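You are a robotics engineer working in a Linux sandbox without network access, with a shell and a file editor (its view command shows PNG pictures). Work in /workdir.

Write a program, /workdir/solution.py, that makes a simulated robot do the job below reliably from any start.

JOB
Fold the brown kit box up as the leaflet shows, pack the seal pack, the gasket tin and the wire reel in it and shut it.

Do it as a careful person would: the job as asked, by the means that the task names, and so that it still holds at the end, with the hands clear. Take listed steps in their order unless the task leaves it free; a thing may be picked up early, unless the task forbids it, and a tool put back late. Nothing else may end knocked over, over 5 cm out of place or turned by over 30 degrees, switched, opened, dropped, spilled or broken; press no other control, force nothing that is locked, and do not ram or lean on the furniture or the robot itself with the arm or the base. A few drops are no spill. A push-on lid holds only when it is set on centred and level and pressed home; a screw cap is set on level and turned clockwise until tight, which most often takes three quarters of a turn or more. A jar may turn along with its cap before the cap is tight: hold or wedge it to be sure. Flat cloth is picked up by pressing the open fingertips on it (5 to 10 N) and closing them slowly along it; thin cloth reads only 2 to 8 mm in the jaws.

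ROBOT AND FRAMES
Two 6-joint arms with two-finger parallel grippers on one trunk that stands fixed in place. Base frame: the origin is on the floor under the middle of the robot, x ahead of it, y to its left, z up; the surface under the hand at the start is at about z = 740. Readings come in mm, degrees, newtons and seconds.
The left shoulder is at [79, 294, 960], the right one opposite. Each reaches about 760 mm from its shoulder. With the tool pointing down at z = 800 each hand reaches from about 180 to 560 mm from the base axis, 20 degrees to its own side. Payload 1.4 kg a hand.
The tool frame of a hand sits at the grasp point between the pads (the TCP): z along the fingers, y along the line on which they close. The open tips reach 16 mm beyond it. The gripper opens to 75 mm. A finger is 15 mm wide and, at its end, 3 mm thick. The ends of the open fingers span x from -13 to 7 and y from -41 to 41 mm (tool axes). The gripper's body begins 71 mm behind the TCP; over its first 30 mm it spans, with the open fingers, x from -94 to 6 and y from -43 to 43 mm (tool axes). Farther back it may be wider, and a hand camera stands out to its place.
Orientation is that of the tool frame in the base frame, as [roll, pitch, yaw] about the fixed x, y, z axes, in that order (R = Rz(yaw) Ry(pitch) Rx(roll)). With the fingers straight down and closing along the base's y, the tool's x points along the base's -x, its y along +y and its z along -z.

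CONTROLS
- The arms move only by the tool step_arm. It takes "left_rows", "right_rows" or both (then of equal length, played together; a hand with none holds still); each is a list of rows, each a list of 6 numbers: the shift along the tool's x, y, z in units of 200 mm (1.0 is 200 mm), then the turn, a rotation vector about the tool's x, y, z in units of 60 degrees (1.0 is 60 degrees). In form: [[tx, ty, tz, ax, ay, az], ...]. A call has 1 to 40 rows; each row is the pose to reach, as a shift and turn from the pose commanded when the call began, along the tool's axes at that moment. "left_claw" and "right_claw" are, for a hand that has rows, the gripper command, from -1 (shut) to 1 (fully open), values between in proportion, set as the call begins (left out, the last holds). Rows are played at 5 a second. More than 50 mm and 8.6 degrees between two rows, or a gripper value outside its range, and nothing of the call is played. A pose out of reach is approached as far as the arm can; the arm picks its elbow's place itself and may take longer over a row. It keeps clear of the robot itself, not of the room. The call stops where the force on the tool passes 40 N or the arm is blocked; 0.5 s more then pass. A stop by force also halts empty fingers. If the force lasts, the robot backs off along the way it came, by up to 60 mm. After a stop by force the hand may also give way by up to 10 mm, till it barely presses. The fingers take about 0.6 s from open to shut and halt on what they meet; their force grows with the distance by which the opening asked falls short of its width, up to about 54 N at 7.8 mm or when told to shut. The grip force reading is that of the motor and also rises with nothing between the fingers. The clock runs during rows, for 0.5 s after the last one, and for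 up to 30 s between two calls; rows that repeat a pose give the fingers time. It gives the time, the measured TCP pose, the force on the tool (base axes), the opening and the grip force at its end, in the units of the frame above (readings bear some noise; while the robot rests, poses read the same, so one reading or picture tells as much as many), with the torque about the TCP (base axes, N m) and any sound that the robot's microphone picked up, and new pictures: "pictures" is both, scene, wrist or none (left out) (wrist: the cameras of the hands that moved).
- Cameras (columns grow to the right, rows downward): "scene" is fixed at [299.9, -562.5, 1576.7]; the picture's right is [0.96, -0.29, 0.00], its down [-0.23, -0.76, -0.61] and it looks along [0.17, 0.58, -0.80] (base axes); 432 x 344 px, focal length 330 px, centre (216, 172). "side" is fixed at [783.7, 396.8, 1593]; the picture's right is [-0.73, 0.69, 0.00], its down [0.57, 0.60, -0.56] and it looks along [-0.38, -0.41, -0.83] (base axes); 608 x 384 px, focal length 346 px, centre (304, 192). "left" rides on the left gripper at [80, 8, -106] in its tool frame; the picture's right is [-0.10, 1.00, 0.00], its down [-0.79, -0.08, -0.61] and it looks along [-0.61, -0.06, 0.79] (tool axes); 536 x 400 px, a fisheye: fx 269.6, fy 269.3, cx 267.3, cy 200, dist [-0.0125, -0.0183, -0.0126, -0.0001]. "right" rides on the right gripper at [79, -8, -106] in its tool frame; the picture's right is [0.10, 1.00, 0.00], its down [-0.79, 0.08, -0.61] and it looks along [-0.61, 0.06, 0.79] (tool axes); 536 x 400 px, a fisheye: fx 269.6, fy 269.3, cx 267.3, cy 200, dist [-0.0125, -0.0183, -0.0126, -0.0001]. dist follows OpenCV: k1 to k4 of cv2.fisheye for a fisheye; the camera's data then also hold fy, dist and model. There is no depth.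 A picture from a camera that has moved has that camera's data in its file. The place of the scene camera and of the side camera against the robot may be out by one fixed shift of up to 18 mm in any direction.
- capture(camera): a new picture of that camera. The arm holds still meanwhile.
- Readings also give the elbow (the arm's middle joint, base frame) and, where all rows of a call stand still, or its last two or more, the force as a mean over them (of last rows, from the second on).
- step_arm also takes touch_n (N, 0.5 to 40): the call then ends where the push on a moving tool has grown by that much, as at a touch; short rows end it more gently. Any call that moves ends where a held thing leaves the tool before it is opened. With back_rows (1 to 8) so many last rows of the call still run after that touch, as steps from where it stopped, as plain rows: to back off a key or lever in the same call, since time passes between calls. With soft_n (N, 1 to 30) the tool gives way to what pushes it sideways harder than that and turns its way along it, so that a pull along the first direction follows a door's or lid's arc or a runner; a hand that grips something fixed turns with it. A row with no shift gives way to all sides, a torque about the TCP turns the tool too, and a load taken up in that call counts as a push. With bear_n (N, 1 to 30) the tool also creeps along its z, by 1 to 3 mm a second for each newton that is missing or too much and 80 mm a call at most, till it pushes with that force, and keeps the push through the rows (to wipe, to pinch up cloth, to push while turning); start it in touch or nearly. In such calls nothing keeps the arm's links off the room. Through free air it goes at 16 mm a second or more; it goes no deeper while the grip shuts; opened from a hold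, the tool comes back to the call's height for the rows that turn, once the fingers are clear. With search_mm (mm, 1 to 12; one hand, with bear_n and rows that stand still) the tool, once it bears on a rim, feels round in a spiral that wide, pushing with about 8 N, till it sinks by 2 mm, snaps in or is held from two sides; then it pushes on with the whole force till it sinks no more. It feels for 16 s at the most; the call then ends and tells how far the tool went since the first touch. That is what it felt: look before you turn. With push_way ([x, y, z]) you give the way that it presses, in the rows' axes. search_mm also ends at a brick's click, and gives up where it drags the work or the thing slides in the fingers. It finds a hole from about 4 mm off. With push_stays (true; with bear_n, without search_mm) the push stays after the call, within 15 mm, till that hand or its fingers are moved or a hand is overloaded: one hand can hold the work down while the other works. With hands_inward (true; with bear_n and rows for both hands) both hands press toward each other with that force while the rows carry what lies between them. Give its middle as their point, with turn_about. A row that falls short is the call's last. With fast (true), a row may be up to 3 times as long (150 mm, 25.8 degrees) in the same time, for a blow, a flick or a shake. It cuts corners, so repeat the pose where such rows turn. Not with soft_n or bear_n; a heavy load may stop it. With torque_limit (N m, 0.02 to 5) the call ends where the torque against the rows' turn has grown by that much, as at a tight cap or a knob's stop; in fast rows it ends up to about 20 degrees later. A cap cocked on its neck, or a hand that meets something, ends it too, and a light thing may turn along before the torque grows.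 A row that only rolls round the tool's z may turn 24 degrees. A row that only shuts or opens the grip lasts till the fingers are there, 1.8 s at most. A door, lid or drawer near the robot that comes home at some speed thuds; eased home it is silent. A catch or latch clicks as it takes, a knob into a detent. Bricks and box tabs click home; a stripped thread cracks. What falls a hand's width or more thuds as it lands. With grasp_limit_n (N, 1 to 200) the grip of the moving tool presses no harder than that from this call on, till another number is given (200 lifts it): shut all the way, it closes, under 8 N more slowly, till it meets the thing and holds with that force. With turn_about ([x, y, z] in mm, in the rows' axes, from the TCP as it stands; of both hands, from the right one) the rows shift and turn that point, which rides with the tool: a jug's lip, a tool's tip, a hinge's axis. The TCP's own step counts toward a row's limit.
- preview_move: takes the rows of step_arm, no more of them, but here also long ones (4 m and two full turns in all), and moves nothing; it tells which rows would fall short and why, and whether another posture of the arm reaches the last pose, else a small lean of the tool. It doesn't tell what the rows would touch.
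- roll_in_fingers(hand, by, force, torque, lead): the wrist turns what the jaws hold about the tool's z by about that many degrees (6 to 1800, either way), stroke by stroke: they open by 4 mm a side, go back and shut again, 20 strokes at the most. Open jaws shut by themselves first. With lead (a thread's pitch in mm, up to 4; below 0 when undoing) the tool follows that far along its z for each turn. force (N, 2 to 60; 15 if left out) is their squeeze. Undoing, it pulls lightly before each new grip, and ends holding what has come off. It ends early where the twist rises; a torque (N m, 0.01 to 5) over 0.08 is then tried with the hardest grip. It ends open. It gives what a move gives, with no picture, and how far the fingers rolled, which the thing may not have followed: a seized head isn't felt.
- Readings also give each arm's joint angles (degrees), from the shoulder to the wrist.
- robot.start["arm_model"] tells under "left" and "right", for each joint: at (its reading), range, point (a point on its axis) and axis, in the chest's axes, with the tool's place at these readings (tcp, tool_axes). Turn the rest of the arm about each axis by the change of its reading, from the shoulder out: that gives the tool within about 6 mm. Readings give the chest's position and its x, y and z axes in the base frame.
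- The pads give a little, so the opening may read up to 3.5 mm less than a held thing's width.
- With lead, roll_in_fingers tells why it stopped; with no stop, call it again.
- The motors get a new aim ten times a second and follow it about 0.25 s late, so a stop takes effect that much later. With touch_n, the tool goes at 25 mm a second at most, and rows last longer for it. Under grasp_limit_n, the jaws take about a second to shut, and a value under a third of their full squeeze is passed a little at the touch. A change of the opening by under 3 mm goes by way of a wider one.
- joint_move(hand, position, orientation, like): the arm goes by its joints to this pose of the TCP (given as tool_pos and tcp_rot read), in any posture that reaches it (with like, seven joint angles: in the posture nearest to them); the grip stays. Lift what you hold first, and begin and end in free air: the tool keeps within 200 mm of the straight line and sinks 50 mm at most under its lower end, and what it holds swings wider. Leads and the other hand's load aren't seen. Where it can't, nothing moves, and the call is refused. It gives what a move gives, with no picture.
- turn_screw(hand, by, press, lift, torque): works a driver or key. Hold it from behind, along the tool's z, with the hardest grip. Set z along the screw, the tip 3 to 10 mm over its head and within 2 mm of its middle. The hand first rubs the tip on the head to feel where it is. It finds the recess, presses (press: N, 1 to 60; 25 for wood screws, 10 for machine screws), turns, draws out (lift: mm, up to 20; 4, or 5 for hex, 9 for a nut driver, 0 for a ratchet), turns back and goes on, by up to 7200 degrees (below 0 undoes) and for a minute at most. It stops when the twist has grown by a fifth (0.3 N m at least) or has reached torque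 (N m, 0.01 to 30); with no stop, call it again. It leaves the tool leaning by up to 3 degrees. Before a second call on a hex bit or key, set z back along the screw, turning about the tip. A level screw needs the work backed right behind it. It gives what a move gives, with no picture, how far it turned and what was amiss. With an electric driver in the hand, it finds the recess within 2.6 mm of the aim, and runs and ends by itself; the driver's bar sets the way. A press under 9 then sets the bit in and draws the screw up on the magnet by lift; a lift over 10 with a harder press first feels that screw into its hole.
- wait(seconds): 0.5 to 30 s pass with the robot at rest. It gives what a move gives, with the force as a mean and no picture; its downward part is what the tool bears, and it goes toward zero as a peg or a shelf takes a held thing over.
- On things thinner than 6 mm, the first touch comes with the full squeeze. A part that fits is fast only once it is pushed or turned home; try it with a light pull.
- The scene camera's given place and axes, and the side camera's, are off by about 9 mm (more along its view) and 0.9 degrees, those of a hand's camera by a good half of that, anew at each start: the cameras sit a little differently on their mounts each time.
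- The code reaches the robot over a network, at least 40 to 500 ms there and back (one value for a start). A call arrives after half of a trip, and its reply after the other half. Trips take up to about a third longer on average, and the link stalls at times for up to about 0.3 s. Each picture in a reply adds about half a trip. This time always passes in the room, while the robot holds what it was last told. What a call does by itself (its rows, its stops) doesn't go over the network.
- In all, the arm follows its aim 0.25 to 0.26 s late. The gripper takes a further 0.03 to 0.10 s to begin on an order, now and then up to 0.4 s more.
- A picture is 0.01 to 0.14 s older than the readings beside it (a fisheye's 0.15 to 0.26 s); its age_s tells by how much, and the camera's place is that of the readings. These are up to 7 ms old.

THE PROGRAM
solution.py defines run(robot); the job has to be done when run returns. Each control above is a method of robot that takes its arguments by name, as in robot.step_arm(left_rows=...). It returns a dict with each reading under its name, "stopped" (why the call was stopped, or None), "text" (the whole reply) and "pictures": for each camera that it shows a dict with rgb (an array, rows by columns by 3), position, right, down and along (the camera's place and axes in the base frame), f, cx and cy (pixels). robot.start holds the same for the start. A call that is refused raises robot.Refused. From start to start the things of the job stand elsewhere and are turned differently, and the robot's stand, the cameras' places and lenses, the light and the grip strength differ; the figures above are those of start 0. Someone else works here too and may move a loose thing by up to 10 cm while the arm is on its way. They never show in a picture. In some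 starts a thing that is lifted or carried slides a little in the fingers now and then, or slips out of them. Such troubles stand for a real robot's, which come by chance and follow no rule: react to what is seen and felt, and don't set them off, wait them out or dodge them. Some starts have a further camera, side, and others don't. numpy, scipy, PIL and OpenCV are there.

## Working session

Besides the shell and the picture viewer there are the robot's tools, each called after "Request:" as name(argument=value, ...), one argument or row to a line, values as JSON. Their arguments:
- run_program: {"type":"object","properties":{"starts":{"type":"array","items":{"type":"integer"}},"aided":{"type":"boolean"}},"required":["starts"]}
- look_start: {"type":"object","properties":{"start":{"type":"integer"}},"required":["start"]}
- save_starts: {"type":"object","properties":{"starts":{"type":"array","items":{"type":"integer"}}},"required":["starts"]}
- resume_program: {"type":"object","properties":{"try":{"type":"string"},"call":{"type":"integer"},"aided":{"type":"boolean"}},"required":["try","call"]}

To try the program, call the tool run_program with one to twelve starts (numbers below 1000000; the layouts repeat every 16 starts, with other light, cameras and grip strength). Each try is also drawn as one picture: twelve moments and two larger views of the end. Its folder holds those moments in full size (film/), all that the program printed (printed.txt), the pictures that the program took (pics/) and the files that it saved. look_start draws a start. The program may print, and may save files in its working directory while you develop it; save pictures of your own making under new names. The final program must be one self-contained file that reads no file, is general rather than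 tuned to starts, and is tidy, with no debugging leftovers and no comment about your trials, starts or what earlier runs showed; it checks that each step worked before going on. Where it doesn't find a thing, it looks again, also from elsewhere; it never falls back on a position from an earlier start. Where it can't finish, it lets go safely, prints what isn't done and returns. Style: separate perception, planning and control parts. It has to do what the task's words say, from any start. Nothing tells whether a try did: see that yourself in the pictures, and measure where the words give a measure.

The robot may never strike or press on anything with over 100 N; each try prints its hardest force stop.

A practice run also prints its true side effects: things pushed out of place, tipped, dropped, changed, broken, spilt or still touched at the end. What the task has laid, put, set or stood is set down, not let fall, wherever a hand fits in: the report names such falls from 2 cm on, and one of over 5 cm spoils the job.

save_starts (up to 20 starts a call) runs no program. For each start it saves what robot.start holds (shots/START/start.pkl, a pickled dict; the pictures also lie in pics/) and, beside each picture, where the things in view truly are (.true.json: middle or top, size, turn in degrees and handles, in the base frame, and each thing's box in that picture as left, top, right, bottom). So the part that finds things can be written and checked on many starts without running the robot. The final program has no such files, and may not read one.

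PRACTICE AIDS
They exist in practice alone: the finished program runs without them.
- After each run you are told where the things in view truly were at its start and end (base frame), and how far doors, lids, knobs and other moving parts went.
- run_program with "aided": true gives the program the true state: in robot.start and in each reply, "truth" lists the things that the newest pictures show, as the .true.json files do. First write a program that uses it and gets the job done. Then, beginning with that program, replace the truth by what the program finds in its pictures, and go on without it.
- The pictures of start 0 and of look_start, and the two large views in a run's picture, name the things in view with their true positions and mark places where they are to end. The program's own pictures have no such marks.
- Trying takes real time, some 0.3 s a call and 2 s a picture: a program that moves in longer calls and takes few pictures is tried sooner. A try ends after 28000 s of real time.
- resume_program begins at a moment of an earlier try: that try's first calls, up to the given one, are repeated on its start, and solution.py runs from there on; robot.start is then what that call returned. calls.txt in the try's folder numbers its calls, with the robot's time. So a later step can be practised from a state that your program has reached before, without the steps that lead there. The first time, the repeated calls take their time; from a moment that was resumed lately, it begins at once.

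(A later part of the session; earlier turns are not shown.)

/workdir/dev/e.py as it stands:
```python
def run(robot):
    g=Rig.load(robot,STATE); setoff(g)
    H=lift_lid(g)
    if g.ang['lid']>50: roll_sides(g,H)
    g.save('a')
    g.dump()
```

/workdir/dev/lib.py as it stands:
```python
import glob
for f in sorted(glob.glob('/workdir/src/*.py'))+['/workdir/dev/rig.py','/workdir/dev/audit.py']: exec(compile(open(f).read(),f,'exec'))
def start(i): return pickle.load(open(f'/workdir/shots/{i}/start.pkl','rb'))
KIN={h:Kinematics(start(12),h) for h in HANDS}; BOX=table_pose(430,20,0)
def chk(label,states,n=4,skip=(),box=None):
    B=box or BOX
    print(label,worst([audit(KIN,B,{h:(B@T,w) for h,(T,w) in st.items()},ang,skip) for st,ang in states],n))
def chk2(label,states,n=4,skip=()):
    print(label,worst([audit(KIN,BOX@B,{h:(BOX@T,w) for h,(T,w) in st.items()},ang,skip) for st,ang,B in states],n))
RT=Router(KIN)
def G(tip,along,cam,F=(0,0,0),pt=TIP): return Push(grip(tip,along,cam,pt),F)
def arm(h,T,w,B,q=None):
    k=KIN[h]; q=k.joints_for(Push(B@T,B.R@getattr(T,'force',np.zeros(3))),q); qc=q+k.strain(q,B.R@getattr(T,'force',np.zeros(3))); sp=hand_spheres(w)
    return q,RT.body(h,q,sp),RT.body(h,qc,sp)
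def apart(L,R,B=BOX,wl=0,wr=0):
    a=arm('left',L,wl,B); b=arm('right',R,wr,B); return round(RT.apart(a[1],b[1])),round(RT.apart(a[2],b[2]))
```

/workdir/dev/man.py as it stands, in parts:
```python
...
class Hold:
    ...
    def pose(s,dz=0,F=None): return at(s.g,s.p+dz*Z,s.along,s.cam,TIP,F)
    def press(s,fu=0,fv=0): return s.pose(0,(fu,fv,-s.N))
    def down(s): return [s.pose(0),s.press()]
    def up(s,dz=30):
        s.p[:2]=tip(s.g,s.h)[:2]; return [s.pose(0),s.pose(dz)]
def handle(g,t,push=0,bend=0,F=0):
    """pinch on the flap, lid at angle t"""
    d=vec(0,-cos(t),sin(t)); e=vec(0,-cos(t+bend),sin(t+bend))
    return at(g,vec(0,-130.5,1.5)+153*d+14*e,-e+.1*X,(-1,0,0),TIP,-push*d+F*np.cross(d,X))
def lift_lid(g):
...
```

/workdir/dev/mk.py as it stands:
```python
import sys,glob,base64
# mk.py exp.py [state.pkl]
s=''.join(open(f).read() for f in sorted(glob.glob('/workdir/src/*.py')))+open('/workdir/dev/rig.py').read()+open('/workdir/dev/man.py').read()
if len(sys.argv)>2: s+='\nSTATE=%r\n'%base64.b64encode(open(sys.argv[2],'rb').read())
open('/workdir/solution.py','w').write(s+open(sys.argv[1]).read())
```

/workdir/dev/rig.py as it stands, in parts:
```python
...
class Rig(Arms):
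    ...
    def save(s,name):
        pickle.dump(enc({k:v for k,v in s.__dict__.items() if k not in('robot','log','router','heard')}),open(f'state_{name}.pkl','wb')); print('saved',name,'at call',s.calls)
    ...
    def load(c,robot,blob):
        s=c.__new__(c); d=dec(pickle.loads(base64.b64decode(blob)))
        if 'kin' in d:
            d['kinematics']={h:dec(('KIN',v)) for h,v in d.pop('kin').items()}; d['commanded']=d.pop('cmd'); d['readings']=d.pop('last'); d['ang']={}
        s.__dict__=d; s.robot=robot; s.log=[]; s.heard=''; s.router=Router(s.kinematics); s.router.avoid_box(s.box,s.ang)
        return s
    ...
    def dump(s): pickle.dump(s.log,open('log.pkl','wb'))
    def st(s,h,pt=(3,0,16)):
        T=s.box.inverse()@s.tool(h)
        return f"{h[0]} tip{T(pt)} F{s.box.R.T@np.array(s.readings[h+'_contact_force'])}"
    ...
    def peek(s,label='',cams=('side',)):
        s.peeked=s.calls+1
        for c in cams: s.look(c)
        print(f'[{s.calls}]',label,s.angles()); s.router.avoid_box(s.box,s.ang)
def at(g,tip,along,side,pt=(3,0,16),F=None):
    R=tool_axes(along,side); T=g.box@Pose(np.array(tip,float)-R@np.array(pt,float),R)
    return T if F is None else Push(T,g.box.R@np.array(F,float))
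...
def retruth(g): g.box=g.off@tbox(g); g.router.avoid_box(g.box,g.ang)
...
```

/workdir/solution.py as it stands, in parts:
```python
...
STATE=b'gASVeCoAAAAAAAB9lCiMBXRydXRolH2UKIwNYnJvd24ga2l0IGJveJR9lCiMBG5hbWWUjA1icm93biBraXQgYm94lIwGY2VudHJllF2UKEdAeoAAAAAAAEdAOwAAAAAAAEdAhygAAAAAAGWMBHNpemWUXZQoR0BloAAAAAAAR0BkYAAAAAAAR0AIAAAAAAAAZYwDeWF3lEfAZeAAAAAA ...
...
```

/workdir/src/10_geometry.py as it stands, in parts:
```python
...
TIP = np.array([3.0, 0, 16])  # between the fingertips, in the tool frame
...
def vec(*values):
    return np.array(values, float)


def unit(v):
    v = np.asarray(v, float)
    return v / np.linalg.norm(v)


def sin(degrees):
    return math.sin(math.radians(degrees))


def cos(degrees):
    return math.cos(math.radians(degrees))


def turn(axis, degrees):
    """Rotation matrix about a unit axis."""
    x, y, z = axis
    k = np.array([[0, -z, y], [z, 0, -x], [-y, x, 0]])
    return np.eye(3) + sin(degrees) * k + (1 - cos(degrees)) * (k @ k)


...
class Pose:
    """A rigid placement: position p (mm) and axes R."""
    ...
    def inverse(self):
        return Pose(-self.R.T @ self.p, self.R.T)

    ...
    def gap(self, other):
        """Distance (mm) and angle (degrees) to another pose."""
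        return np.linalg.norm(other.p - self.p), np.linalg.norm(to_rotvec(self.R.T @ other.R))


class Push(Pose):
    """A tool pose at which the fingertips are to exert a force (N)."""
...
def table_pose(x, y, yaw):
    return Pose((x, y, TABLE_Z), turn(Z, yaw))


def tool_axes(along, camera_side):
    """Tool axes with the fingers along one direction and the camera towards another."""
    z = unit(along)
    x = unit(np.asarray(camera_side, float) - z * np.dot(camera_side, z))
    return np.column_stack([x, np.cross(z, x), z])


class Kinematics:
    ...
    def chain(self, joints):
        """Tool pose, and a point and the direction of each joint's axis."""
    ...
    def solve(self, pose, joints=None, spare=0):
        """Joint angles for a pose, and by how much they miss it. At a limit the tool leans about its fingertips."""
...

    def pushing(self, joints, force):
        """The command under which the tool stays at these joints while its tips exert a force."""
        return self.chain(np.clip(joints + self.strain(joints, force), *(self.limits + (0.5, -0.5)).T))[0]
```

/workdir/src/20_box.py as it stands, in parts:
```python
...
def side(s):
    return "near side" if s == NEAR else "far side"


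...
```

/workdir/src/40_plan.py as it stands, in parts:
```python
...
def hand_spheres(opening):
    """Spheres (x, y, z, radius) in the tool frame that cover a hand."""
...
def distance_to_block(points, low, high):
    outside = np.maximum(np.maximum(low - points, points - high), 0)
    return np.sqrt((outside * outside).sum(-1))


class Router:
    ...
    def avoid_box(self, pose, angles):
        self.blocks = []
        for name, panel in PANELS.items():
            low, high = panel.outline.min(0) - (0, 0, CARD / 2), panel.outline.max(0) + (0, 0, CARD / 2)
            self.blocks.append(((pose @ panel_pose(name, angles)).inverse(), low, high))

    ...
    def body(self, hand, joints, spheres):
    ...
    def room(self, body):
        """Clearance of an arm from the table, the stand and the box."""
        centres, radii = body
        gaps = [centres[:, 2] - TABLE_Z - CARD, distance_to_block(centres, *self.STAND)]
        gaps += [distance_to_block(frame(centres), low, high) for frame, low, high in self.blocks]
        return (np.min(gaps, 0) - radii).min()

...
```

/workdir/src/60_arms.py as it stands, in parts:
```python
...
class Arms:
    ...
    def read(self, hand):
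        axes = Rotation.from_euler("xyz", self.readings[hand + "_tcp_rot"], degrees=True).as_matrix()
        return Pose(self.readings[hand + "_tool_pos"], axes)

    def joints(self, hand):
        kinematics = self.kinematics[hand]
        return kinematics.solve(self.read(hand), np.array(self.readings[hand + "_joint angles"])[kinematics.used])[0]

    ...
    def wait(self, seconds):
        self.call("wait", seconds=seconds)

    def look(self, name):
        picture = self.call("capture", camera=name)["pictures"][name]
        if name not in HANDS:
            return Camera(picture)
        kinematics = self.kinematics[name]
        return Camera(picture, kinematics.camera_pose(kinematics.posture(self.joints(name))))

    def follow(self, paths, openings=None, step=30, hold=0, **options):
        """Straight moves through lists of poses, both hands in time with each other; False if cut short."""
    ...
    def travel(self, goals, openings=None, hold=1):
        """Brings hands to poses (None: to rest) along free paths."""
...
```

Request:
resume_program(
  try="004_start12",
  call=19,
  aided=true,
)

```text
start 12: the program ran to its end; ended at 121 s after 48 calls; force stops 0; side effects: none; picture: runs/026_start12/film.png
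truly, at the start (base frame, mm): brown kit box middle [424.0, 27.0, 741.0], turned -175.0 degrees; seal pack middle [353.0, 302.0, 750.0], turned 137.0 degrees; brown kit box inside top [425.0, 25.0, 743.0], turned -175.0 degrees; gasket tin middle [560.0, 323.0, 749.0], turned 17.0 degrees; wire reel middle [328.0, -395.0, 749.0], turned -145.0 degrees; brown kit box right back ear middle [322.0, -88.0, 741.0], turned to 0.0 degrees (shut 90.0, open 0.0); brown kit box right side middle [314.0, 18.0, 741.0], turned to 0.0 degrees (shut 90.0, open 0.0); diaphragm middle [370.0, 575.0, 751.0], turned -90.0 degrees; brown kit box right lid wing middle [341.0, -191.0, 741.0], turned to 0.0 degrees (shut 90.0, open 0.0); scrap tray middle [430.0, 435.0, 752.0], turned -90.0 degrees; brown kit box back wall middle [433.0, -79.0, 741.0], turned to -0.0 degrees (shut 90.0, open 0.0); ring nut middle [325.0, 670.0, 748.0], turned -90.0 degrees; brown kit box right front ear middle [305.0, 125.0, 741.0], turned to -0.0 degrees (shut 90.0, open 0.0); brown kit box lid middle [441.0, -180.0, 741.0], turned to 0.0 degrees (shut 90.0, open 0.0); brown kit box front wall middle [416.0, 133.0, 741.0], turned to -0.0 degrees (shut 90.0, open 0.0); torn diaphragm middle [500.0, 575.0, 751.0], turned -90.0 degrees
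truly, at the end (base frame, mm): brown kit box middle [294.0, 114.0, 742.0], turned -160.0 degrees; seal pack middle [375.0, 349.0, 750.0], turned -169.0 degrees; brown kit box inside top [294.0, 113.0, 744.0], turned -160.0 degrees; gasket tin middle [560.0, 323.0, 749.0], turned 17.0 degrees; wire reel middle [328.0, -395.0, 749.0], turned -145.0 degrees; brown kit box lid flap middle [393.0, -166.0, 789.0], turned to 2.7 degrees (shut 90.0, open 0.0); brown kit box left back ear middle [434.0, 52.0, 744.0], turned to 0.0 degrees (shut 90.0, open 0.0); brown kit box left lid wing middle [458.0, -47.0, 763.0], turned to 0.6 degrees (shut 90.0, open 0.0); brown kit box lid middle [362.0, -78.0, 762.0], turned to 17.2 degrees (shut 90.0, open 0.0); brown kit box left side middle [399.0, 152.0, 743.0], turned to 1.1 degrees (shut 90.0, open 0.0); brown kit box right lid wing middle [268.0, -115.0, 763.0], turned to 0.1 degrees (shut 90.0, open 0.0); brown kit box back wall middle [329.0, 14.0, 742.0], turned to -2.1 degrees (shut 90.0, open 0.0); brown kit box left front ear middle [362.0, 253.0, 742.0], turned to 0.9 degrees (shut 90.0, open 0.0); box leaflet middle [737.0, -6.0, 873.0], turned -89.0 degrees; brown kit box right back ear middle [225.0, -23.0, 743.0], turned to 0.2 degrees (shut 90.0, open 0.0); brown kit box front wall middle [258.0, 214.0, 742.0], turned to 0.4 degrees (shut 90.0, open 0.0)
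truly, parts that move: brown kit box right back ear turns from 90 (shut) to 0 (open) degrees: 0 at the start, 0 to 0.3 on the way, 0.2 at the end; brown kit box right side turns from 90 (shut) to 0 (open) degrees: 0 at the start, 0 to 0.4 on the way, 0.4 at the end; brown kit box right lid wing turns from 90 (shut) to 0 (open) degrees: 0 at the start, 0 to 0.1 on the way, 0.1 at the end; brown kit box back wall turns from 90 (shut) to 0 (open) degrees: -0 at the start, -2.9 to 12.5 on the way, -2.1 at the end; brown kit box right front ear turns from 90 (shut) to 0 (open) degrees: -0 at the start, -0 to -0 on the way, -0 at the end; brown kit box lid turns from 90 (shut) to 0 (open) degrees: 0 at the start, 0 to 84.3 on the way, 17.2 at the end; brown kit box front wall turns from 90 (shut) to 0 (open) degrees: -0 at the start, -0.6 to 2.6 on the way, 0.4 at the end; brown kit box wall top turns from 90 (shut) to 0 (open) degrees: -0 at the start, -0 to 0.2 on the way, 0.2 at the end
r tip[  -0.3 -323.1    0.2] F[ 0.1 -7.4  3.4]
r tip[  -0.5 -322.4    9.9] F[ 0.5 -7.9 -1.7]
r tip[  -2.5 -260.9  147.5] F[-1.2 -2.7  1.7] [25]  BW=6 LID=41 FL=4 box424,27,5
[27] off LID=11 box424,27,5
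r tip[  -1.7 -222.6  137.7] F[-0.2  0.4 -1.1] [29]  BW=10 LID=33 box424,27,5
2.8 9.8
r tip[  -2.7 -129.6  164.2] F[-3.8 -2.4  0.2] [32]  BW=6 LID=84 box424,27,5
r tip[ 127.7 -129.7  208.9] F[-1.3  0.1 -0.3] [40] roll fS=2 BW=5 LID=71 FL=5 box418,56,11 t39
[45] back BW=4 LID=65 FL=9 box358,76,22 t2
  # 48 ['left hand out of reach, approached as far as the arm can: row 3 (row 3: the arm would meet the other arm; short by 21.0 mm and 0.0 degrees)']
  # 49 ['left hand out of reach, approached as far as the arm can: row 4 (row 4: the arm would meet the other arm; short by 6.0 mm and 0.0 degrees)']
r tip[-138.2 -129.9  204. ] F[ 1.1  0.2 -0.2] [52] roll BW=5 LID=66 FL=11 box234,57,21 t10
  # 55 ['right hand out of reach, approached as far as the arm can: row 4 (row 4: the arm would meet the other arm; short by 20.0 mm and 1.0 degrees)']
[57] back LID=36 FL=6 box290,121,20
  # 58 ['right hand out of reach, approached as far as the arm can: row 1 (row 1: the arm would meet the other arm; short by 8.0 mm and 0.0 degrees)']
  # 59 ['left hand out of reach, approached as far as the arm can: row 1 (row 1: the arm would meet the other arm; short by 16.0 mm and 0.0 degrees)']
  # 60 ['left hand out of reach, approached as far as the arm can: row 2 (row 2: the arm would meet the other arm; short by 4.0 mm and 0.0 degrees)']
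r tip[   4.3 -289.4    9.3] F[0.6 0.1 0.8] [63] down BW=-3 LID=12 box291,119,20 t8
[67] free LID=17 FL=3 box294,114,20
saved a at call 67
```

```bash
cd /workdir
python3 - <<'E'
exec(open('/workdir/dev/lib.py').read())
def stick(s,a,lean,F=0):
    R=turn(Y,s*a); c=vec(s*86.5,0,1.5); p=c+R@(vec(-20,-130.5,168.5)-c)
    return G(p,(sin(lean),0,-cos(lean)),(-1,0,0),np.cross(Y,unit(p-c)*[1,0,1])*s*F)
for x in (420,475):
  B=table_pose(x,20,0)
  for s,v in ((1,10),(-1,10),(-1,40)):
    for cam,al in (((0,1,0),(.1,-.4,-1)),((0,1,0),(.1,-.6,-1))):
      print(x,s,v,al,[apart(G((s*110,v,z),al,cam),stick(s,a,l,2),B)[1] for a,l,z in (((0,6,3),(25,10,3),(48,10,3),(25,10,48),(0,35,48)) if s>0 else ((0,35,3),(0,35,48),(25,35,3),(48,35,3),(25,35,48),(0,10,48)))])
  print([ (lambda q:(q.round(),round(RT.room(RT.body('right',q,hand_spheres(0))))))(arm('right',stick(s,a,l,2),0,B)[0]) for s,a,l in ((1,48,10),(1,25,10),(-1,48,35))])
  print([np.degrees(np.arcsin(KIN['right'].chain(arm('right',stick(s,a,l,2),0,B)[0])[0].R[0,2])).round() for s,a,l in ((1,48,10),(1,25,10),(1,0,0))])
E
```

```text
420 1 10 (0.1, -0.4, -1) [86, 89, 91, 71, 103]
420 1 10 (0.1, -0.6, -1) [116, 118, 116, 97, 119]
420 -1 10 (0.1, -0.4, -1) [48, 37, 70, 87, 49, 51]
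420 -1 10 (0.1, -0.6, -1) [79, 71, 97, 108, 80, 81]
420 -1 40 (0.1, -0.4, -1) [78, 69, 97, 112, 79, 79]
420 -1 40 (0.1, -0.6, -1) [110, 103, 126, 135, 112, 111]
[(array([20., 57., 28., 73., 93., 20.]), 188), (array([24., 49., 40., 82., 94., 23.]), 195), (array([ 56., -13., 133.,  39., 118.,  51.]), 44)]
[np.float64(22.0), np.float64(10.0), np.float64(0.0)]
475 1 10 (0.1, -0.4, -1) [90, 100, 100, 88, 102]
475 1 10 (0.1, -0.6, -1) [115, 120, 117, 99, 119]
475 -1 10 (0.1, -0.4, -1) [52, 41, 75, 90, 54, 53]
475 -1 10 (0.1, -0.6, -1) [83, 74, 102, 108, 85, 83]
475 -1 40 (0.1, -0.4, -1) [82, 74, 102, 118, 84, 82]
475 -1 40 (0.1, -0.6, -1) [115, 108, 132, 135, 117, 114]
[(array([18., 58., 28., 61., 93., 18.]), 184), (array([21., 56., 28., 79., 93., 21.]), 191), (array([ 46.,  -6., 128.,  33., 114.,  40.]), 50)]
[np.float64(32.0), np.float64(18.0), np.float64(1.0)]
```

```bash
cd /workdir && python3 - <<'E'
s=open('dev/man.py').read()
a=s.index("def stick")
s=s[:a]+'''def stick(g,s,a,lean,F=0):
    R=turn(Y,s*a); c=vec(s*86.5,0,1.5); p=c+R@(vec(HU,-130.5,168.5)-c)
    return at(g,p,(sin(lean),0,-cos(lean)),(-1,0,0),TIP,np.cross(Y,unit(p-c)*[1,0,1])*s*F)
def roll_sides(g,H):
    g.follow({'left':H.up()},step=12)
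    for s,lean in ((1,14),(-1,38)):
        H=Hold(g,'left',(s*110,15),(.1,-.55,-1),(0,1,0),18)
        g.travel({'left':H.pose(25)}); g.follow({'left':H.down()},step=8)
        g.follow({'right':[stick(g,s,a,lean,2.5) for a in (8,16,24,32,40,48)]},step=15); g.wait(4); print(g.st('right'),end=' '); g.peek('roll')
        g.follow({'right':[stick(g,s,36,lean),stick(g,s,24,lean,-1)]},step=30); g.peek('rest')
        g.follow({'left':H.up(45)},step=12)
        g.follow({'right':[stick(g,s,12,lean+12*s),stick(g,s,0,lean+24*s)]},step=30); g.peek('back',('side','right'))
    H=Hold(g,'left',(0,20),(.08,-.5,-1),(0,1,0),14)
    g.travel({'left':H.pose(25)}); g.follow({'left':H.down()},step=8)
    g.follow({'right':[handle(g,t,0,max(0,50-t)) for t in (75,60,45,30,15,5,-2)]},step=30); g.wait(2); print(g.st('right'),end=' '); g.peek('down')
    g.follow({'right':[handle(g,t,0,b) for t,b in ((12,30),)]},{'right':40},hold=2)
    g.follow({'right':[handle(g,12,0,30)@Pose((0,0,-50))]}); g.follow({'left':H.up()},step=12); g.peek('free',('side','scene'))
'''
s=s.replace("def handle(","HU=-20\ndef handle(").replace("vec(0,-130.5,1.5)+153","vec(HU,-130.5,1.5)+153")
open('dev/man.py','w').write(s)
E
python3 dev/mk.py dev/e.py runs/004_start12/state_cal.pkl
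```

```text
(no output)
```

Request:
resume_program(
  try="004_start12",
  call=19,
  aided=true,
)

```text
start 12: the program ran to its end; ended at 125 s after 46 calls; force stops 0; side effects: none; picture: runs/027_start12/film.png
truly, at the start (base frame, mm): brown kit box middle [424.0, 27.0, 741.0], turned -175.0 degrees; seal pack middle [353.0, 302.0, 750.0], turned 137.0 degrees; brown kit box inside top [425.0, 25.0, 743.0], turned -175.0 degrees; gasket tin middle [560.0, 323.0, 749.0], turned 17.0 degrees; wire reel middle [328.0, -395.0, 749.0], turned -145.0 degrees; brown kit box right back ear middle [322.0, -88.0, 741.0], turned to 0.0 degrees (shut 90.0, open 0.0); brown kit box right side middle [314.0, 18.0, 741.0], turned to 0.0 degrees (shut 90.0, open 0.0); diaphragm middle [370.0, 575.0, 751.0], turned -90.0 degrees; brown kit box right lid wing middle [341.0, -191.0, 741.0], turned to 0.0 degrees (shut 90.0, open 0.0); scrap tray middle [430.0, 435.0, 752.0], turned -90.0 degrees; brown kit box back wall middle [433.0, -79.0, 741.0], turned to -0.0 degrees (shut 90.0, open 0.0); ring nut middle [325.0, 670.0, 748.0], turned -90.0 degrees; brown kit box right front ear middle [305.0, 125.0, 741.0], turned to -0.0 degrees (shut 90.0, open 0.0); brown kit box lid middle [441.0, -180.0, 741.0], turned to 0.0 degrees (shut 90.0, open 0.0); brown kit box front wall middle [416.0, 133.0, 741.0], turned to -0.0 degrees (shut 90.0, open 0.0); torn diaphragm middle [500.0, 575.0, 751.0], turned -90.0 degrees
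truly, at the end (base frame, mm): brown kit box middle [426.0, 45.0, 741.0], turned -177.0 degrees; seal pack middle [353.0, 302.0, 750.0], turned 137.0 degrees; brown kit box inside top [426.0, 43.0, 743.0], turned -177.0 degrees; gasket tin middle [560.0, 323.0, 749.0], turned 17.0 degrees; wire reel middle [328.0, -395.0, 749.0], turned -145.0 degrees; brown kit box lid flap middle [440.0, -253.0, 781.0], turned to 17.3 degrees (shut 90.0, open 0.0); brown kit box right side middle [317.0, 40.0, 751.0], turned to 23.4 degrees (shut 90.0, open 0.0); brown kit box front wall middle [421.0, 151.0, 742.0], turned to 0.7 degrees (shut 90.0, open 0.0); brown kit box back wall middle [431.0, -61.0, 741.0], turned to -0.0 degrees (shut 90.0, open 0.0); brown kit box left side middle [535.0, 50.0, 751.0], turned to 21.7 degrees (shut 90.0, open 0.0); brown kit box wall top middle [420.0, 179.0, 742.0], turned to 0.2 degrees (shut 90.0, open 0.0); brown kit box right front ear middle [312.0, 147.0, 752.0], turned to 1.0 degrees (shut 90.0, open 0.0); brown kit box right back ear middle [322.0, -66.0, 751.0], turned to 0.5 degrees (shut 90.0, open 0.0); brown kit box left front ear middle [530.0, 158.0, 751.0], turned to 0.6 degrees (shut 90.0, open 0.0); brown kit box inner wall middle [418.0, 207.0, 743.0], turned to 0.0 degrees (shut 90.0, open 0.0); brown kit box lid middle [436.0, -160.0, 756.0], turned to 11.3 degrees (shut 90.0, open 0.0)
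truly, parts that move: brown kit box right back ear turns from 90 (shut) to 0 (open) degrees: 0 at the start, 0 to 0.6 on the way, 0.5 at the end; brown kit box right side turns from 90 (shut) to 0 (open) degrees: 0 at the start, 0 to 45.3 on the way, 23.4 at the end; brown kit box right lid wing turns from 90 (shut) to 0 (open) degrees: 0 at the start, 0 to 0 on the way, -0 at the end; brown kit box back wall turns from 90 (shut) to 0 (open) degrees: -0 at the start, -0 to 12.4 on the way, -0 at the end; brown kit box right front ear turns from 90 (shut) to 0 (open) degrees: -0 at the start, -0 to 1.3 on the way, 1 at the end; brown kit box lid turns from 90 (shut) to 0 (open) degrees: 0 at the start, 0 to 84.2 on the way, 11.3 at the end; brown kit box front wall turns from 90 (shut) to 0 (open) degrees: -0 at the start, -0 to 2.5 on the way, 0.7 at the end; brown kit box wall top turns from 90 (shut) to 0 (open) degrees: -0 at the start, -0 to 0.2 on the way, 0.2 at the end
r tip[   0.3 -323.     0.1] F[-0.4 -7.5  3.3]
r tip[   0.1 -322.2   10.9] F[-1.  -7.   0.3]
r tip[  -1.9 -260.5  148.2] F[-1.1 -3.6  1.9] [25]  BW=6 LID=41 FL=4 box424,27,5
[27] off LID=11 box424,27,5
r tip[ -19.4 -222.9  138.6] F[-1.  -0.4 -0.8] [29]  BW=10 LID=34 FL=2 box424,27,5
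2.6 10.8
r tip[ -21.  -129.5  164. ] F[-1.8 -1.7  0.8] [32]  BW=6 LID=84 box424,27,5
r tip[ 137.3 -132.7  187.6] F[-0.   0.7  0.6] [38] roll fS=43 FW=2 BW=11 LID=74 box448,39,5 t44
[40] rest fS=22 BW=10 LID=76 FL=5 box430,38,5 t22
[44] back BW=7 FL=7 box425,47,4 t3
r tip[-163.  -128.3  165.2] F[1.6 0.2 2.1] [49] roll nS=45 BW=9 LID=75 box399,45,4 t45
[51] rest nS=26 BW=7 LID=77 box416,46,4 t26
[55] back nS=24 box429,49,4 t2
r tip[ -23.2 -276.3   19.5] F[0.2 3.8 0.9] [60] down LID=5 FL=39 box426,45,3
[65] free LID=11 FL=17 box426,45,3
saved a at call 65
```

```bash
cd /workdir
cat >> dev/lib.py <<'E'
def room(h,T,w,B,ang=None,fingers=False):
    q,b,bc=arm(h,T,w,B); RT.blocks=[]
    if ang is not None: RT.avoid_box(B,ang)
    sp=hand_spheres(w); keep=np.r_[(sp[:,2]<-50)|fingers,np.ones(10,bool)]
    stand=(distance_to_block(bc[0],*RT.STAND)-bc[1]).min()
    return round(RT.room((b[0][keep],b[1][keep]))),round(stand),round((B@T).gap(KIN[h].chain(q)[0])[1])
E
python3 - <<'E'
exec(open('/workdir/dev/lib.py').read())
def sweep(s,t,v,lu,lv,w=50):
    d=vec(s*cos(t),0,sin(t)); n=vec(-s*sin(t),0,cos(t)); H=vec(s*86.5,v,1.5)
    p=H+49*d-1.5*n-13*Z if t<=90 else H+36*d-1.5*n
    F=3.5*n if t>60 else vec(-s*5,0,1.5)
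    return G(p,(lu,-lv,-1),(-lu if s>0 else 0,lv,0),F,(6,s*w/2,16))
for x in (420,475):
  B=table_pose(x,40,0)
  for s,lu in ((1,.1),(-1,.15)):
   for v,lv in ((30,.45),(40,.6)):
    print(x,s,v,lv,[room('left',sweep(s,t,v,lu,lv),50,B,{side(s):t}) for t in (22,60,160)])
    for hp,al,cam in (((-s*55,-25),(.1,.5,-1),(0,-1,0)),((-s*55,-25),(.1,.7,-1),(0,-1,0)),((-s*55,-20),(.1,.55,-1),(-1,0,0))):
      Hd=G((*hp,3),al,cam,(0,0,-20))
      print('    ',hp,al,cam,[apart(sweep(s,t,v,lu,lv),Hd,B,50)[1] for t in (22,90,130,160)],room('right',Hd,0,B,{'lid':12,'far side':95 if s<0 else 22,'near side':22}))
E
```

```text
420 1 30 0.45 [(49, 175, 0), (50, 193, 0), (62, 178, 0)]
     (-55, -25) (0.1, 0.5, -1) (0, -1, 0) [63, 21, 0, 1] (56, 71, 0)
     (-55, -25) (0.1, 0.7, -1) (0, -1, 0) [70, 33, 17, 18] (34, 68, 0)
     (-55, -20) (0.1, 0.55, -1) (-1, 0, 0) [30, 15, 15, 17] (52, 26, 0)
420 1 40 0.6 [(45, 186, 0), (47, 200, 0), (59, 177, 0)]
     (-55, -25) (0.1, 0.5, -1) (0, -1, 0) [62, 24, 7, 9] (56, 71, 0)
     (-55, -25) (0.1, 0.7, -1) (0, -1, 0) [76, 45, 33, 33] (34, 68, 0)
     (-55, -20) (0.1, 0.55, -1) (-1, 0, 0) [47, 40, 41, 42] (52, 26, 0)
420 -1 30 0.45 [(44, 69, 0), (52, 90, 0), (65, 124, 0)]
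     (55, -25) (0.1, 0.5, -1) (0, -1, 0) [22, 15, 20, 21] (22, 144, 0)
     (55, -25) (0.1, 0.7, -1) (0, -1, 0) [39, 38, 43, 41] (18, 144, 0)
     (55, -20) (0.1, 0.55, -1) (-1, 0, 0) [92, 74, 69, 75] (7, 133, 0)
420 -1 40 0.6 [(44, 69, 0), (49, 90, 0), (62, 123, 0)]
     (55, -25) (0.1, 0.5, -1) (0, -1, 0) [34, 36, 39, 39] (22, 144, 0)
     (55, -25) (0.1, 0.7, -1) (0, -1, 0) [52, 61, 65, 62] (18, 144, 0)
     (55, -20) (0.1, 0.55, -1) (-1, 0, 0) [100, 94, 89, 94] (7, 133, 0)
475 1 30 0.45 [(49, 127, 1), (50, 151, 0), (62, 186, 0)]
     (-55, -25) (0.1, 0.5, -1) (0, -1, 0) [58, 20, -3, -4] (56, 123, 0)
     (-55, -25) (0.1, 0.7, -1) (0, -1, 0) [66, 34, 16, 15] (34, 120, 0)
     (-55, -20) (0.1, 0.55, -1) (-1, 0, 0) [29, 20, 17, 18] (52, 78, 0)
475 1 40 0.6 [(45, 144, 0), (47, 170, 0), (59, 192, 0)]
     (-55, -25) (0.1, 0.5, -1) (0, -1, 0) [60, 26, 7, 5] (56, 123, 0)
     (-55, -25) (0.1, 0.7, -1) (0, -1, 0) [75, 47, 33, 32] (34, 120, 0)
     (-55, -20) (0.1, 0.55, -1) (-1, 0, 0) [47, 44, 43, 44] (52, 78, 0)
475 -1 30 0.45 [(51, 125, 0), (52, 146, 0), (65, 177, 0)]
     (55, -25) (0.1, 0.5, -1) (0, -1, 0) [24, 12, 12, 26] (22, 126, 0)
     (55, -25) (0.1, 0.7, -1) (0, -1, 0) [43, 36, 37, 45] (18, 141, 0)
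     (55, -20) (0.1, 0.55, -1) (-1, 0, 0) [89, 76, 67, 71] (7, 103, 0)
475 -1 40 0.6 [(47, 119, 0), (49, 146, 0), (62, 174, 0)]
     (55, -25) (0.1, 0.5, -1) (0, -1, 0) [36, 34, 34, 43] (22, 126, 0)
     (55, -25) (0.1, 0.7, -1) (0, -1, 0) [55, 59, 60, 64] (18, 141, 0)
     (55, -20) (0.1, 0.55, -1) (-1, 0, 0) [104, 96, 88, 91] (7, 103, 0)
```

```bash
cd /workdir && cat >> dev/man.py <<'E'
def sweep_side(g,s,top=160,w=50,v=35):
    lu=.1 if s>0 else .15; lv=.6; pt=(6,s*w/2,16)
    def S(p,F=None): return at(g,p,(lu,-lv,-1),(-lu if s>0 else 0,lv,0),pt,F)
    H0=vec(s*86.5,v,1.5); d=lambda t: vec(s*cos(t),0,sin(t)); n=lambda t: vec(-s*sin(t),0,cos(t))
    up=unit(vec(-lu,lv,1))
    def P(t):
        if t<=90: return S(H0+49*d(t)-1.5*n(t)-14*up, vec(-s*np.interp(t,(22,45,90),(6,4,3)),0,np.interp(t,(22,60,90),(1.5,1,0))))
        return S(H0+37*d(t)-2*n(t)-vec(0,7,0),3.5*n(t))
    H=Hold(g,'right',(-55 if s>0 else 20,-20),(.1,.62,-1),(-1,0,0),20)
    g.travel({'left':S(vec(s*142,v-8,45)),'right':H.pose(25)},{'left':w,'right':0})
    g.follow({'right':H.down(),'left':[S(vec(s*142,v-8,5))]},step=10,hold=1)
    g.follow({'left':[P(22)],'right':[H.press(s*2)]},step=8); print(g.st('left',pt))
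    g.follow({'left':[P(t) for t in (30,40,52,65,78,90)]},step=8); print(g.st('left',pt),end=' '); g.peek()
    g.follow({'left':[P(t) for t in (105,120,135,148,top)],'right':[H.press()]},step=10); g.wait(5); print(g.st('left',pt),end=' '); g.peek()
    g.follow({'left':[S(H0+37*d(t)-5*n(t)) for t in (150,130,110)]+[S(vec(s*100,v,45)),S(vec(s*100,v+20,80))]},step=20)
    g.follow({'right':H.up(40)},step=12); g.peek('free',('side','left')); retruth(g)
E
cat > dev/e.py <<'E'
def run(robot):
    g=Rig.load(robot,STATE); retruth(g)
    sweep_side(g,1); g.save('a')
    sweep_side(g,-1); g.save('b')
    g.dump()
E
python3 dev/mk.py dev/e.py runs/027_start12/state_a.pkl
```

```text
(no output)
```

Request:
resume_program(
  try="027_start12",
  call=65,
  aided=true,
)

```text
start 12: the program ran to its end; ended at 185 s after 24 calls; force stops 0; side effects: none; picture: runs/028_start12/film.png
truly, at the start (base frame, mm): brown kit box middle [424.0, 27.0, 741.0], turned -175.0 degrees; seal pack middle [353.0, 302.0, 750.0], turned 137.0 degrees; brown kit box inside top [425.0, 25.0, 743.0], turned -175.0 degrees; gasket tin middle [560.0, 323.0, 749.0], turned 17.0 degrees; wire reel middle [328.0, -395.0, 749.0], turned -145.0 degrees; brown kit box right back ear middle [322.0, -88.0, 741.0], turned to 0.0 degrees (shut 90.0, open 0.0); brown kit box right side middle [314.0, 18.0, 741.0], turned to 0.0 degrees (shut 90.0, open 0.0); diaphragm middle [370.0, 575.0, 751.0], turned -90.0 degrees; brown kit box right lid wing middle [341.0, -191.0, 741.0], turned to 0.0 degrees (shut 90.0, open 0.0); scrap tray middle [430.0, 435.0, 752.0], turned -90.0 degrees; brown kit box back wall middle [433.0, -79.0, 741.0], turned to -0.0 degrees (shut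 90.0, open 0.0); ring nut middle [325.0, 670.0, 748.0], turned -90.0 degrees; brown kit box right front ear middle [305.0, 125.0, 741.0], turned to -0.0 degrees (shut 90.0, open 0.0); brown kit box lid middle [441.0, -180.0, 741.0], turned to 0.0 degrees (shut 90.0, open 0.0); brown kit box front wall middle [416.0, 133.0, 741.0], turned to -0.0 degrees (shut 90.0, open 0.0); torn diaphragm middle [500.0, 575.0, 751.0], turned -90.0 degrees
truly, at the end (base frame, mm): brown kit box middle [426.0, 45.0, 742.0], turned -177.0 degrees; seal pack middle [353.0, 302.0, 750.0], turned 137.0 degrees; brown kit box inside top [426.0, 44.0, 743.0], turned -177.0 degrees; gasket tin middle [560.0, 323.0, 749.0], turned 17.0 degrees; wire reel middle [328.0, -395.0, 749.0], turned -145.0 degrees; brown kit box left side middle [525.0, 51.0, 762.0], turned to 58.2 degrees (shut 90.0, open 0.0); brown kit box back wall middle [432.0, -61.0, 742.0], turned to -0.0 degrees (shut 90.0, open 0.0); brown kit box right front ear middle [317.0, 147.0, 760.0], turned to 0.9 degrees (shut 90.0, open 0.0); brown kit box right side middle [323.0, 40.0, 760.0], turned to 47.7 degrees (shut 90.0, open 0.0); brown kit box left back ear middle [531.0, -54.0, 762.0], turned to 0.2 degrees (shut 90.0, open 0.0); brown kit box front wall middle [420.0, 152.0, 742.0], turned to 0.5 degrees (shut 90.0, open 0.0); brown kit box wall top middle [418.0, 179.0, 742.0], turned to 0.0 degrees (shut 90.0, open 0.0); brown kit box right back ear middle [329.0, -66.0, 760.0], turned to 0.5 degrees (shut 90.0, open 0.0); brown kit box inner wall middle [417.0, 207.0, 742.0], turned to 0.0 degrees (shut 90.0, open 0.0); brown kit box left front ear middle [519.0, 158.0, 762.0], turned to 0.5 degrees (shut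 90.0, open 0.0); brown kit box lid middle [437.0, -160.0, 758.0], turned to 12.3 degrees (shut 90.0, open 0.0)
truly, parts that move: brown kit box right back ear turns from 90 (shut) to 0 (open) degrees: 0 at the start, 0 to 0.5 on the way, 0.5 at the end; brown kit box right side turns from 90 (shut) to 0 (open) degrees: 0 at the start, 0 to 86.1 on the way, 47.7 at the end; brown kit box right lid wing turns from 90 (shut) to 0 (open) degrees: 0 at the start, 0 to 0 on the way, -0 at the end; brown kit box back wall turns from 90 (shut) to 0 (open) degrees: -0 at the start, -0 to 13 on the way, -0 at the end; brown kit box right front ear turns from 90 (shut) to 0 (open) degrees: -0 at the start, -0 to 1.3 on the way, 0.9 at the end; brown kit box lid turns from 90 (shut) to 0 (open) degrees: 0 at the start, 0 to 83.4 on the way, 12.3 at the end; brown kit box front wall turns from 90 (shut) to 0 (open) degrees: -0 at the start, -0 to 2.5 on the way, 0.5 at the end; brown kit box wall top turns from 90 (shut) to 0 (open) degrees: -0 at the start, -0 to 0.1 on the way, 0 at the end
l tip[126.3  24.8   8.4] F[7.2 1.6 0.1]
l tip[89.9 25.8 35.7] F[ 4.6 -0.9  0.2] [70]  fS=85 box426,45,3
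l tip[77.2 26.3 27.4] F[ 3.8 -0.5  3.4] [73]  fS=102 box426,45,3
[77] free fS=58 box425,45,3
saved a at call 77
l tip[-125.9   25.3   10.7] F[-8.  -0.6  2.2]
l tip[-90.2  26.1  39.1] F[-4.9  0.3 -0.9] [82]  nS=83 box426,45,3
l tip[-86.3  34.8   7.4] F[-5.1 -0.5  1.5] [85]  nS=86 box426,45,3
[89] free nS=48 LID=12 box426,45,3
saved b at call 89
```

```bash
cd /workdir && python3 - <<'E'
s=open('src/10_geometry.py').read()
s=s.replace("    def pushing(self",'''    def force_for(self, joints, shift):
        """The force that it takes to move the tips by this much against the soft joints."""
        tool, points, axes = self.chain(joints)
        levers = np.cross(axes, tool(TIP) - points)
        return np.linalg.solve(levers.T @ (levers / self.STIFFNESS[:, None]), shift) * 1000

    def pushing(self''')
open('src/10_geometry.py','w').write(s)
s=open('dev/man.py').read()
a=s.index("    g.follow({'left':[P(t) for t in (105"); b=s.index("    g.follow({'left':[S(H0+37*d(t)-5")
s=s[:a]+'''    g.follow({'right':[H.press(s*1.5)]})
    steer(g,'left',[(P(t),g.box.R@np.column_stack([n(t),d(t),Y])) for t in (95,105,115,125,135,145,153,top)],vec(4,0,0),True)
    g.wait(5); print(g.st('left',pt),end=' '); g.peek()
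'''+s[b:]
s+='''
def steer(g,h,stops,f,show=False,most=12):
    k=g.kinematics[h]
    for pose,frame in stops:
        for _ in range(3):
            g.follow({h:[Push(pose,frame@f)]},step=8)
            err=pose(TIP)-g.tool(h)(TIP)
            if show: g.look('side'); print('  f',f,'e',frame.T@err,round(g.ang['far side']),round(g.ang['near side']))
            f=f+.6*frame.T@k.force_for(g.joints(h),err); f*=min(1,most/np.linalg.norm(f))
            if np.linalg.norm(err)<6: break
    return f
'''
open('dev/man.py','w').write(s)
E
python3 dev/mk.py dev/e.py runs/027_start12/state_a.pkl
```

```text
(no output)
```

Request:
resume_program(
  try="027_start12",
  call=65,
  aided=true,
)

```text
start 12: the program ran to its end; ended at 219 s after 76 calls; force stops 0; side effects: none; picture: runs/029_start12/film.png
truly, at the start (base frame, mm): brown kit box middle [424.0, 27.0, 741.0], turned -175.0 degrees; seal pack middle [353.0, 302.0, 750.0], turned 137.0 degrees; brown kit box inside top [425.0, 25.0, 743.0], turned -175.0 degrees; gasket tin middle [560.0, 323.0, 749.0], turned 17.0 degrees; wire reel middle [328.0, -395.0, 749.0], turned -145.0 degrees; brown kit box right back ear middle [322.0, -88.0, 741.0], turned to 0.0 degrees (shut 90.0, open 0.0); brown kit box right side middle [314.0, 18.0, 741.0], turned to 0.0 degrees (shut 90.0, open 0.0); diaphragm middle [370.0, 575.0, 751.0], turned -90.0 degrees; brown kit box right lid wing middle [341.0, -191.0, 741.0], turned to 0.0 degrees (shut 90.0, open 0.0); scrap tray middle [430.0, 435.0, 752.0], turned -90.0 degrees; brown kit box back wall middle [433.0, -79.0, 741.0], turned to -0.0 degrees (shut 90.0, open 0.0); ring nut middle [325.0, 670.0, 748.0], turned -90.0 degrees; brown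 kit box right front ear middle [305.0, 125.0, 741.0], turned to -0.0 degrees (shut 90.0, open 0.0); brown kit box lid middle [441.0, -180.0, 741.0], turned to 0.0 degrees (shut 90.0, open 0.0); brown kit box front wall middle [416.0, 133.0, 741.0], turned to -0.0 degrees (shut 90.0, open 0.0); torn diaphragm middle [500.0, 575.0, 751.0], turned -90.0 degrees
truly, at the end (base frame, mm): brown kit box middle [426.0, 45.0, 741.0], turned -177.0 degrees; seal pack middle [353.0, 302.0, 750.0], turned 137.0 degrees; brown kit box inside top [426.0, 43.0, 743.0], turned -177.0 degrees; gasket tin middle [560.0, 323.0, 749.0], turned 17.0 degrees; wire reel middle [328.0, -395.0, 749.0], turned -145.0 degrees; brown kit box left side middle [516.0, 50.0, 766.0], turned to 81.5 degrees (shut 90.0, open 0.0); brown kit box right front ear middle [328.0, 147.0, 766.0], turned to -6.3 degrees (shut 90.0, open 0.0); brown kit box right side middle [337.0, 40.0, 766.0], turned to 84.8 degrees (shut 90.0, open 0.0); brown kit box back wall middle [432.0, -61.0, 741.0], turned to -0.0 degrees (shut 90.0, open 0.0); brown kit box left back ear middle [522.0, -56.0, 766.0], turned to -1.2 degrees (shut 90.0, open 0.0); brown kit box front wall middle [420.0, 151.0, 742.0], turned to 0.0 degrees (shut 90.0, open 0.0); brown kit box right back ear middle [340.0, -66.0, 766.0], turned to -6.2 degrees (shut 90.0, open 0.0); brown kit box wall top middle [418.0, 179.0, 742.0], turned to 0.0 degrees (shut 90.0, open 0.0); brown kit box left front ear middle [511.0, 157.0, 766.0], turned to -1.2 degrees (shut 90.0, open 0.0); brown kit box inner wall middle [417.0, 206.0, 742.0], turned to 0.0 degrees (shut 90.0, open 0.0); brown kit box lid middle [437.0, -160.0, 758.0], turned to 12.1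 degrees (shut 90.0, open 0.0)
truly, parts that move: brown kit box right back ear turns from 90 (shut) to 0 (open) degrees: 0 at the start, -17.9 to 0.5 on the way, -6.2 at the end; brown kit box right side turns from 90 (shut) to 0 (open) degrees: 0 at the start, 0 to 142.6 on the way, 84.8 at the end; brown kit box right lid wing turns from 90 (shut) to 0 (open) degrees: 0 at the start, 0 to 0 on the way, 0 at the end; brown kit box back wall turns from 90 (shut) to 0 (open) degrees: -0 at the start, -0 to 0.1 on the way, -0 at the end; brown kit box right front ear turns from 90 (shut) to 0 (open) degrees: -0 at the start, -18 to 1 on the way, -6.3 at the end; brown kit box lid turns from 90 (shut) to 0 (open) degrees: 0 at the start, 0 to 12.1 on the way, 12.1 at the end; brown kit box front wall turns from 90 (shut) to 0 (open) degrees: -0 at the start, -0 to 0.6 on the way, 0 at the end; brown kit box lid flap turns from 90 (shut) to 0 (open) degrees: 17.1 at the start, 17.1 to 17.1 on the way, 17.1 at the end
l tip[126.   24.2   9.9] F[5.6 1.2 0.3]
l tip[90.4 24.5 36.7] F[ 4.5 -1.   0.4] [70]  fS=85 box426,45,3
  f [4. 0. 0.] e [-2.2  1.8  2.8] 92 23
  f [4.  0.6 0.5] e [0.3 2.4 2.3] 96 23
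  f [4.1 1.5 1.1] e [2.6 2.4 1.9] 101 23
  f [4.2 2.4 1.6] e [0.7 0.9 1.2] 116 23
  f [4.2 2.8 1.8] e [-2.7 -0.5  0.4] 133 23
  f [3.9 3.  2. ] e [ 2.2 -0.1 -0.2] 135 23
  f [4.2 2.6 1.8] e [5.3 2.  0. ] 136 23
  f [4.9 2.4 1.5] e [7.2 5.4 0.4] 137 23
  f [5.7 2.4 1.2] e [7.2 5.3 0.3] 137 23
  f [6.5 2.4 0.9] e [6.9 5.  0.4] 137 23
l tip[59.6 27.4 21.5] F[4.1 0.4 6.5] [93]  fS=137 fFE=-6 fBE=-6 box426,45,3
[97] free fS=82 box426,45,3
saved a at call 97
l tip[-126.    24.6   11.2] F[-6.7  1.9  1.8]
l tip[-90.8  25.4  39.2] F[-4.6 -0.6 -0.4] [102]  nS=83 box426,45,3
  f [4. 0. 0.] e [ 3.3 -0.6  2.2] 82 85
  f [ 4.5 -0.4  0.1] e [ 1.2 -1.3  1.8] 82 99
  f [ 4.9 -0.8  0.1] e [ 0.7 -1.5  1.6] 82 111
  f [ 5.2 -1.2  0.1] e [ 1.1 -1.2  1.5] 82 122
  f [ 5.6 -1.5  0. ] e [ 2.1 12.7 -6.2] 82 126
  f [ 5.2 -0.5 -0.1] e [ 1.9 12.6 -6.1] 82 126
  f [ 4.7  0.5 -0.1] e [ 2.  12.1 -6. ] 82 126
  f [ 4.3  1.4 -0.2] e [ 3.1 12.2 -6. ] 82 133
  f [ 5.3  1.9 -0.8] e [ 3.   9.3 -4.1] 82 134
  f [ 6.4  2.1 -1.4] e [ 2.9  8.8 -3.8] 82 135
  f [ 7.5  2.4 -2. ] e [ 5.3  9.8 -3.2] 82 137
  f [10.2  2.6 -3.1] e [ 4.2  9.6 -3.3] 82 138
  f [11.1  2.6 -3.6] e [ 3.8  9.5 -3. ] 82 139
  f [11.1  2.5 -3.7] e [ 5.6 10.8 -2.4] 82 142
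  f [11.1  2.4 -3.8] e [ 5.7 10.6 -2.4] 82 142
  f [11.1  2.3 -3.9] e [ 5.6 10.7 -2.4] 82 142
l tip[-64.4  30.3  18.7] F[-6.5  3.6 12.8] [137]  nS=143 nFE=-18 nBE=-18 box426,45,3
[141] free nS=85 nFE=-6 nBE=-6 box426,45,3
saved b at call 141
```

```bash
cd /workdir
cat >> dev/man.py <<'E'
FINGER=np.array([(x,y*(3+.29*h),16-h) for h in range(0,60,3) for x in (6,-1-.87*h) for y in (-1,1)])
def fold_ears(g,t,top=150,which=(1,-1)):
    h,o=('left','right') if t>0 else ('right','left'); al=(.12,-t*.5,-1); cam=(0,t,0); z0=20
    rel=(FINGER-TIP)@tool_axes(al,cam).T; rel=rel[rel[:,2]<47-z0]
    H=Hold(g,o,(-20,-t*28),(.1,t*.6,-1),(-1,0,0),14)
    for k,s in enumerate(which):
        e=lambda a: vec(-s*sin(a),t*cos(a),0); n=lambda a: vec(-s*cos(a),-t*sin(a),0); c=vec(s*90,t*78.2,z0)
        def P(a,gap=0,dz=0,F=None): return at(g,c+36*e(a)-n(a)*((rel@n(a)).max()+1.5+gap)+dz*Z,al,cam,TIP,None if F is None else F*n(a))
        if k==0:
            g.travel({h:P(-8,10,50),o:H.pose(55)},{h:0,o:0}); g.follow({o:H.down(),h:[P(-8,10)]},step=15)
        else: g.follow({h:[P(-8,10,55),P(-8,10)]},step=30)
        g.follow({h:[P(a,0,0,1.2) for a in (10,30,50,70,90)]},step=15); g.peek('90'); print(g.st(h),g.box.inverse()(P(90)(TIP)))
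        g.follow({h:[P(a,0,0,1.5) for a in (110,130,top)]},step=12); g.wait(5); g.peek('top'); print(g.st(h),g.box.inverse()(P(top)(TIP)))
        g.follow({h:[P(a,2) for a in (125,100,75)]+[P(70,8,55)]},step=20); g.peek('free')
    g.follow({o:H.up(60)},step=15); g.peek('',('side',h))
E
cat > dev/e.py <<'E'
def run(robot):
    g=Rig.load(robot,STATE); retruth(g)
    fold_ears(g,1); g.save('a')
    fold_ears(g,-1,135); g.save('b')
    g.dump()
E
python3 dev/mk.py dev/e.py runs/029_start12/state_b.pkl
```

```text
(no output)
```

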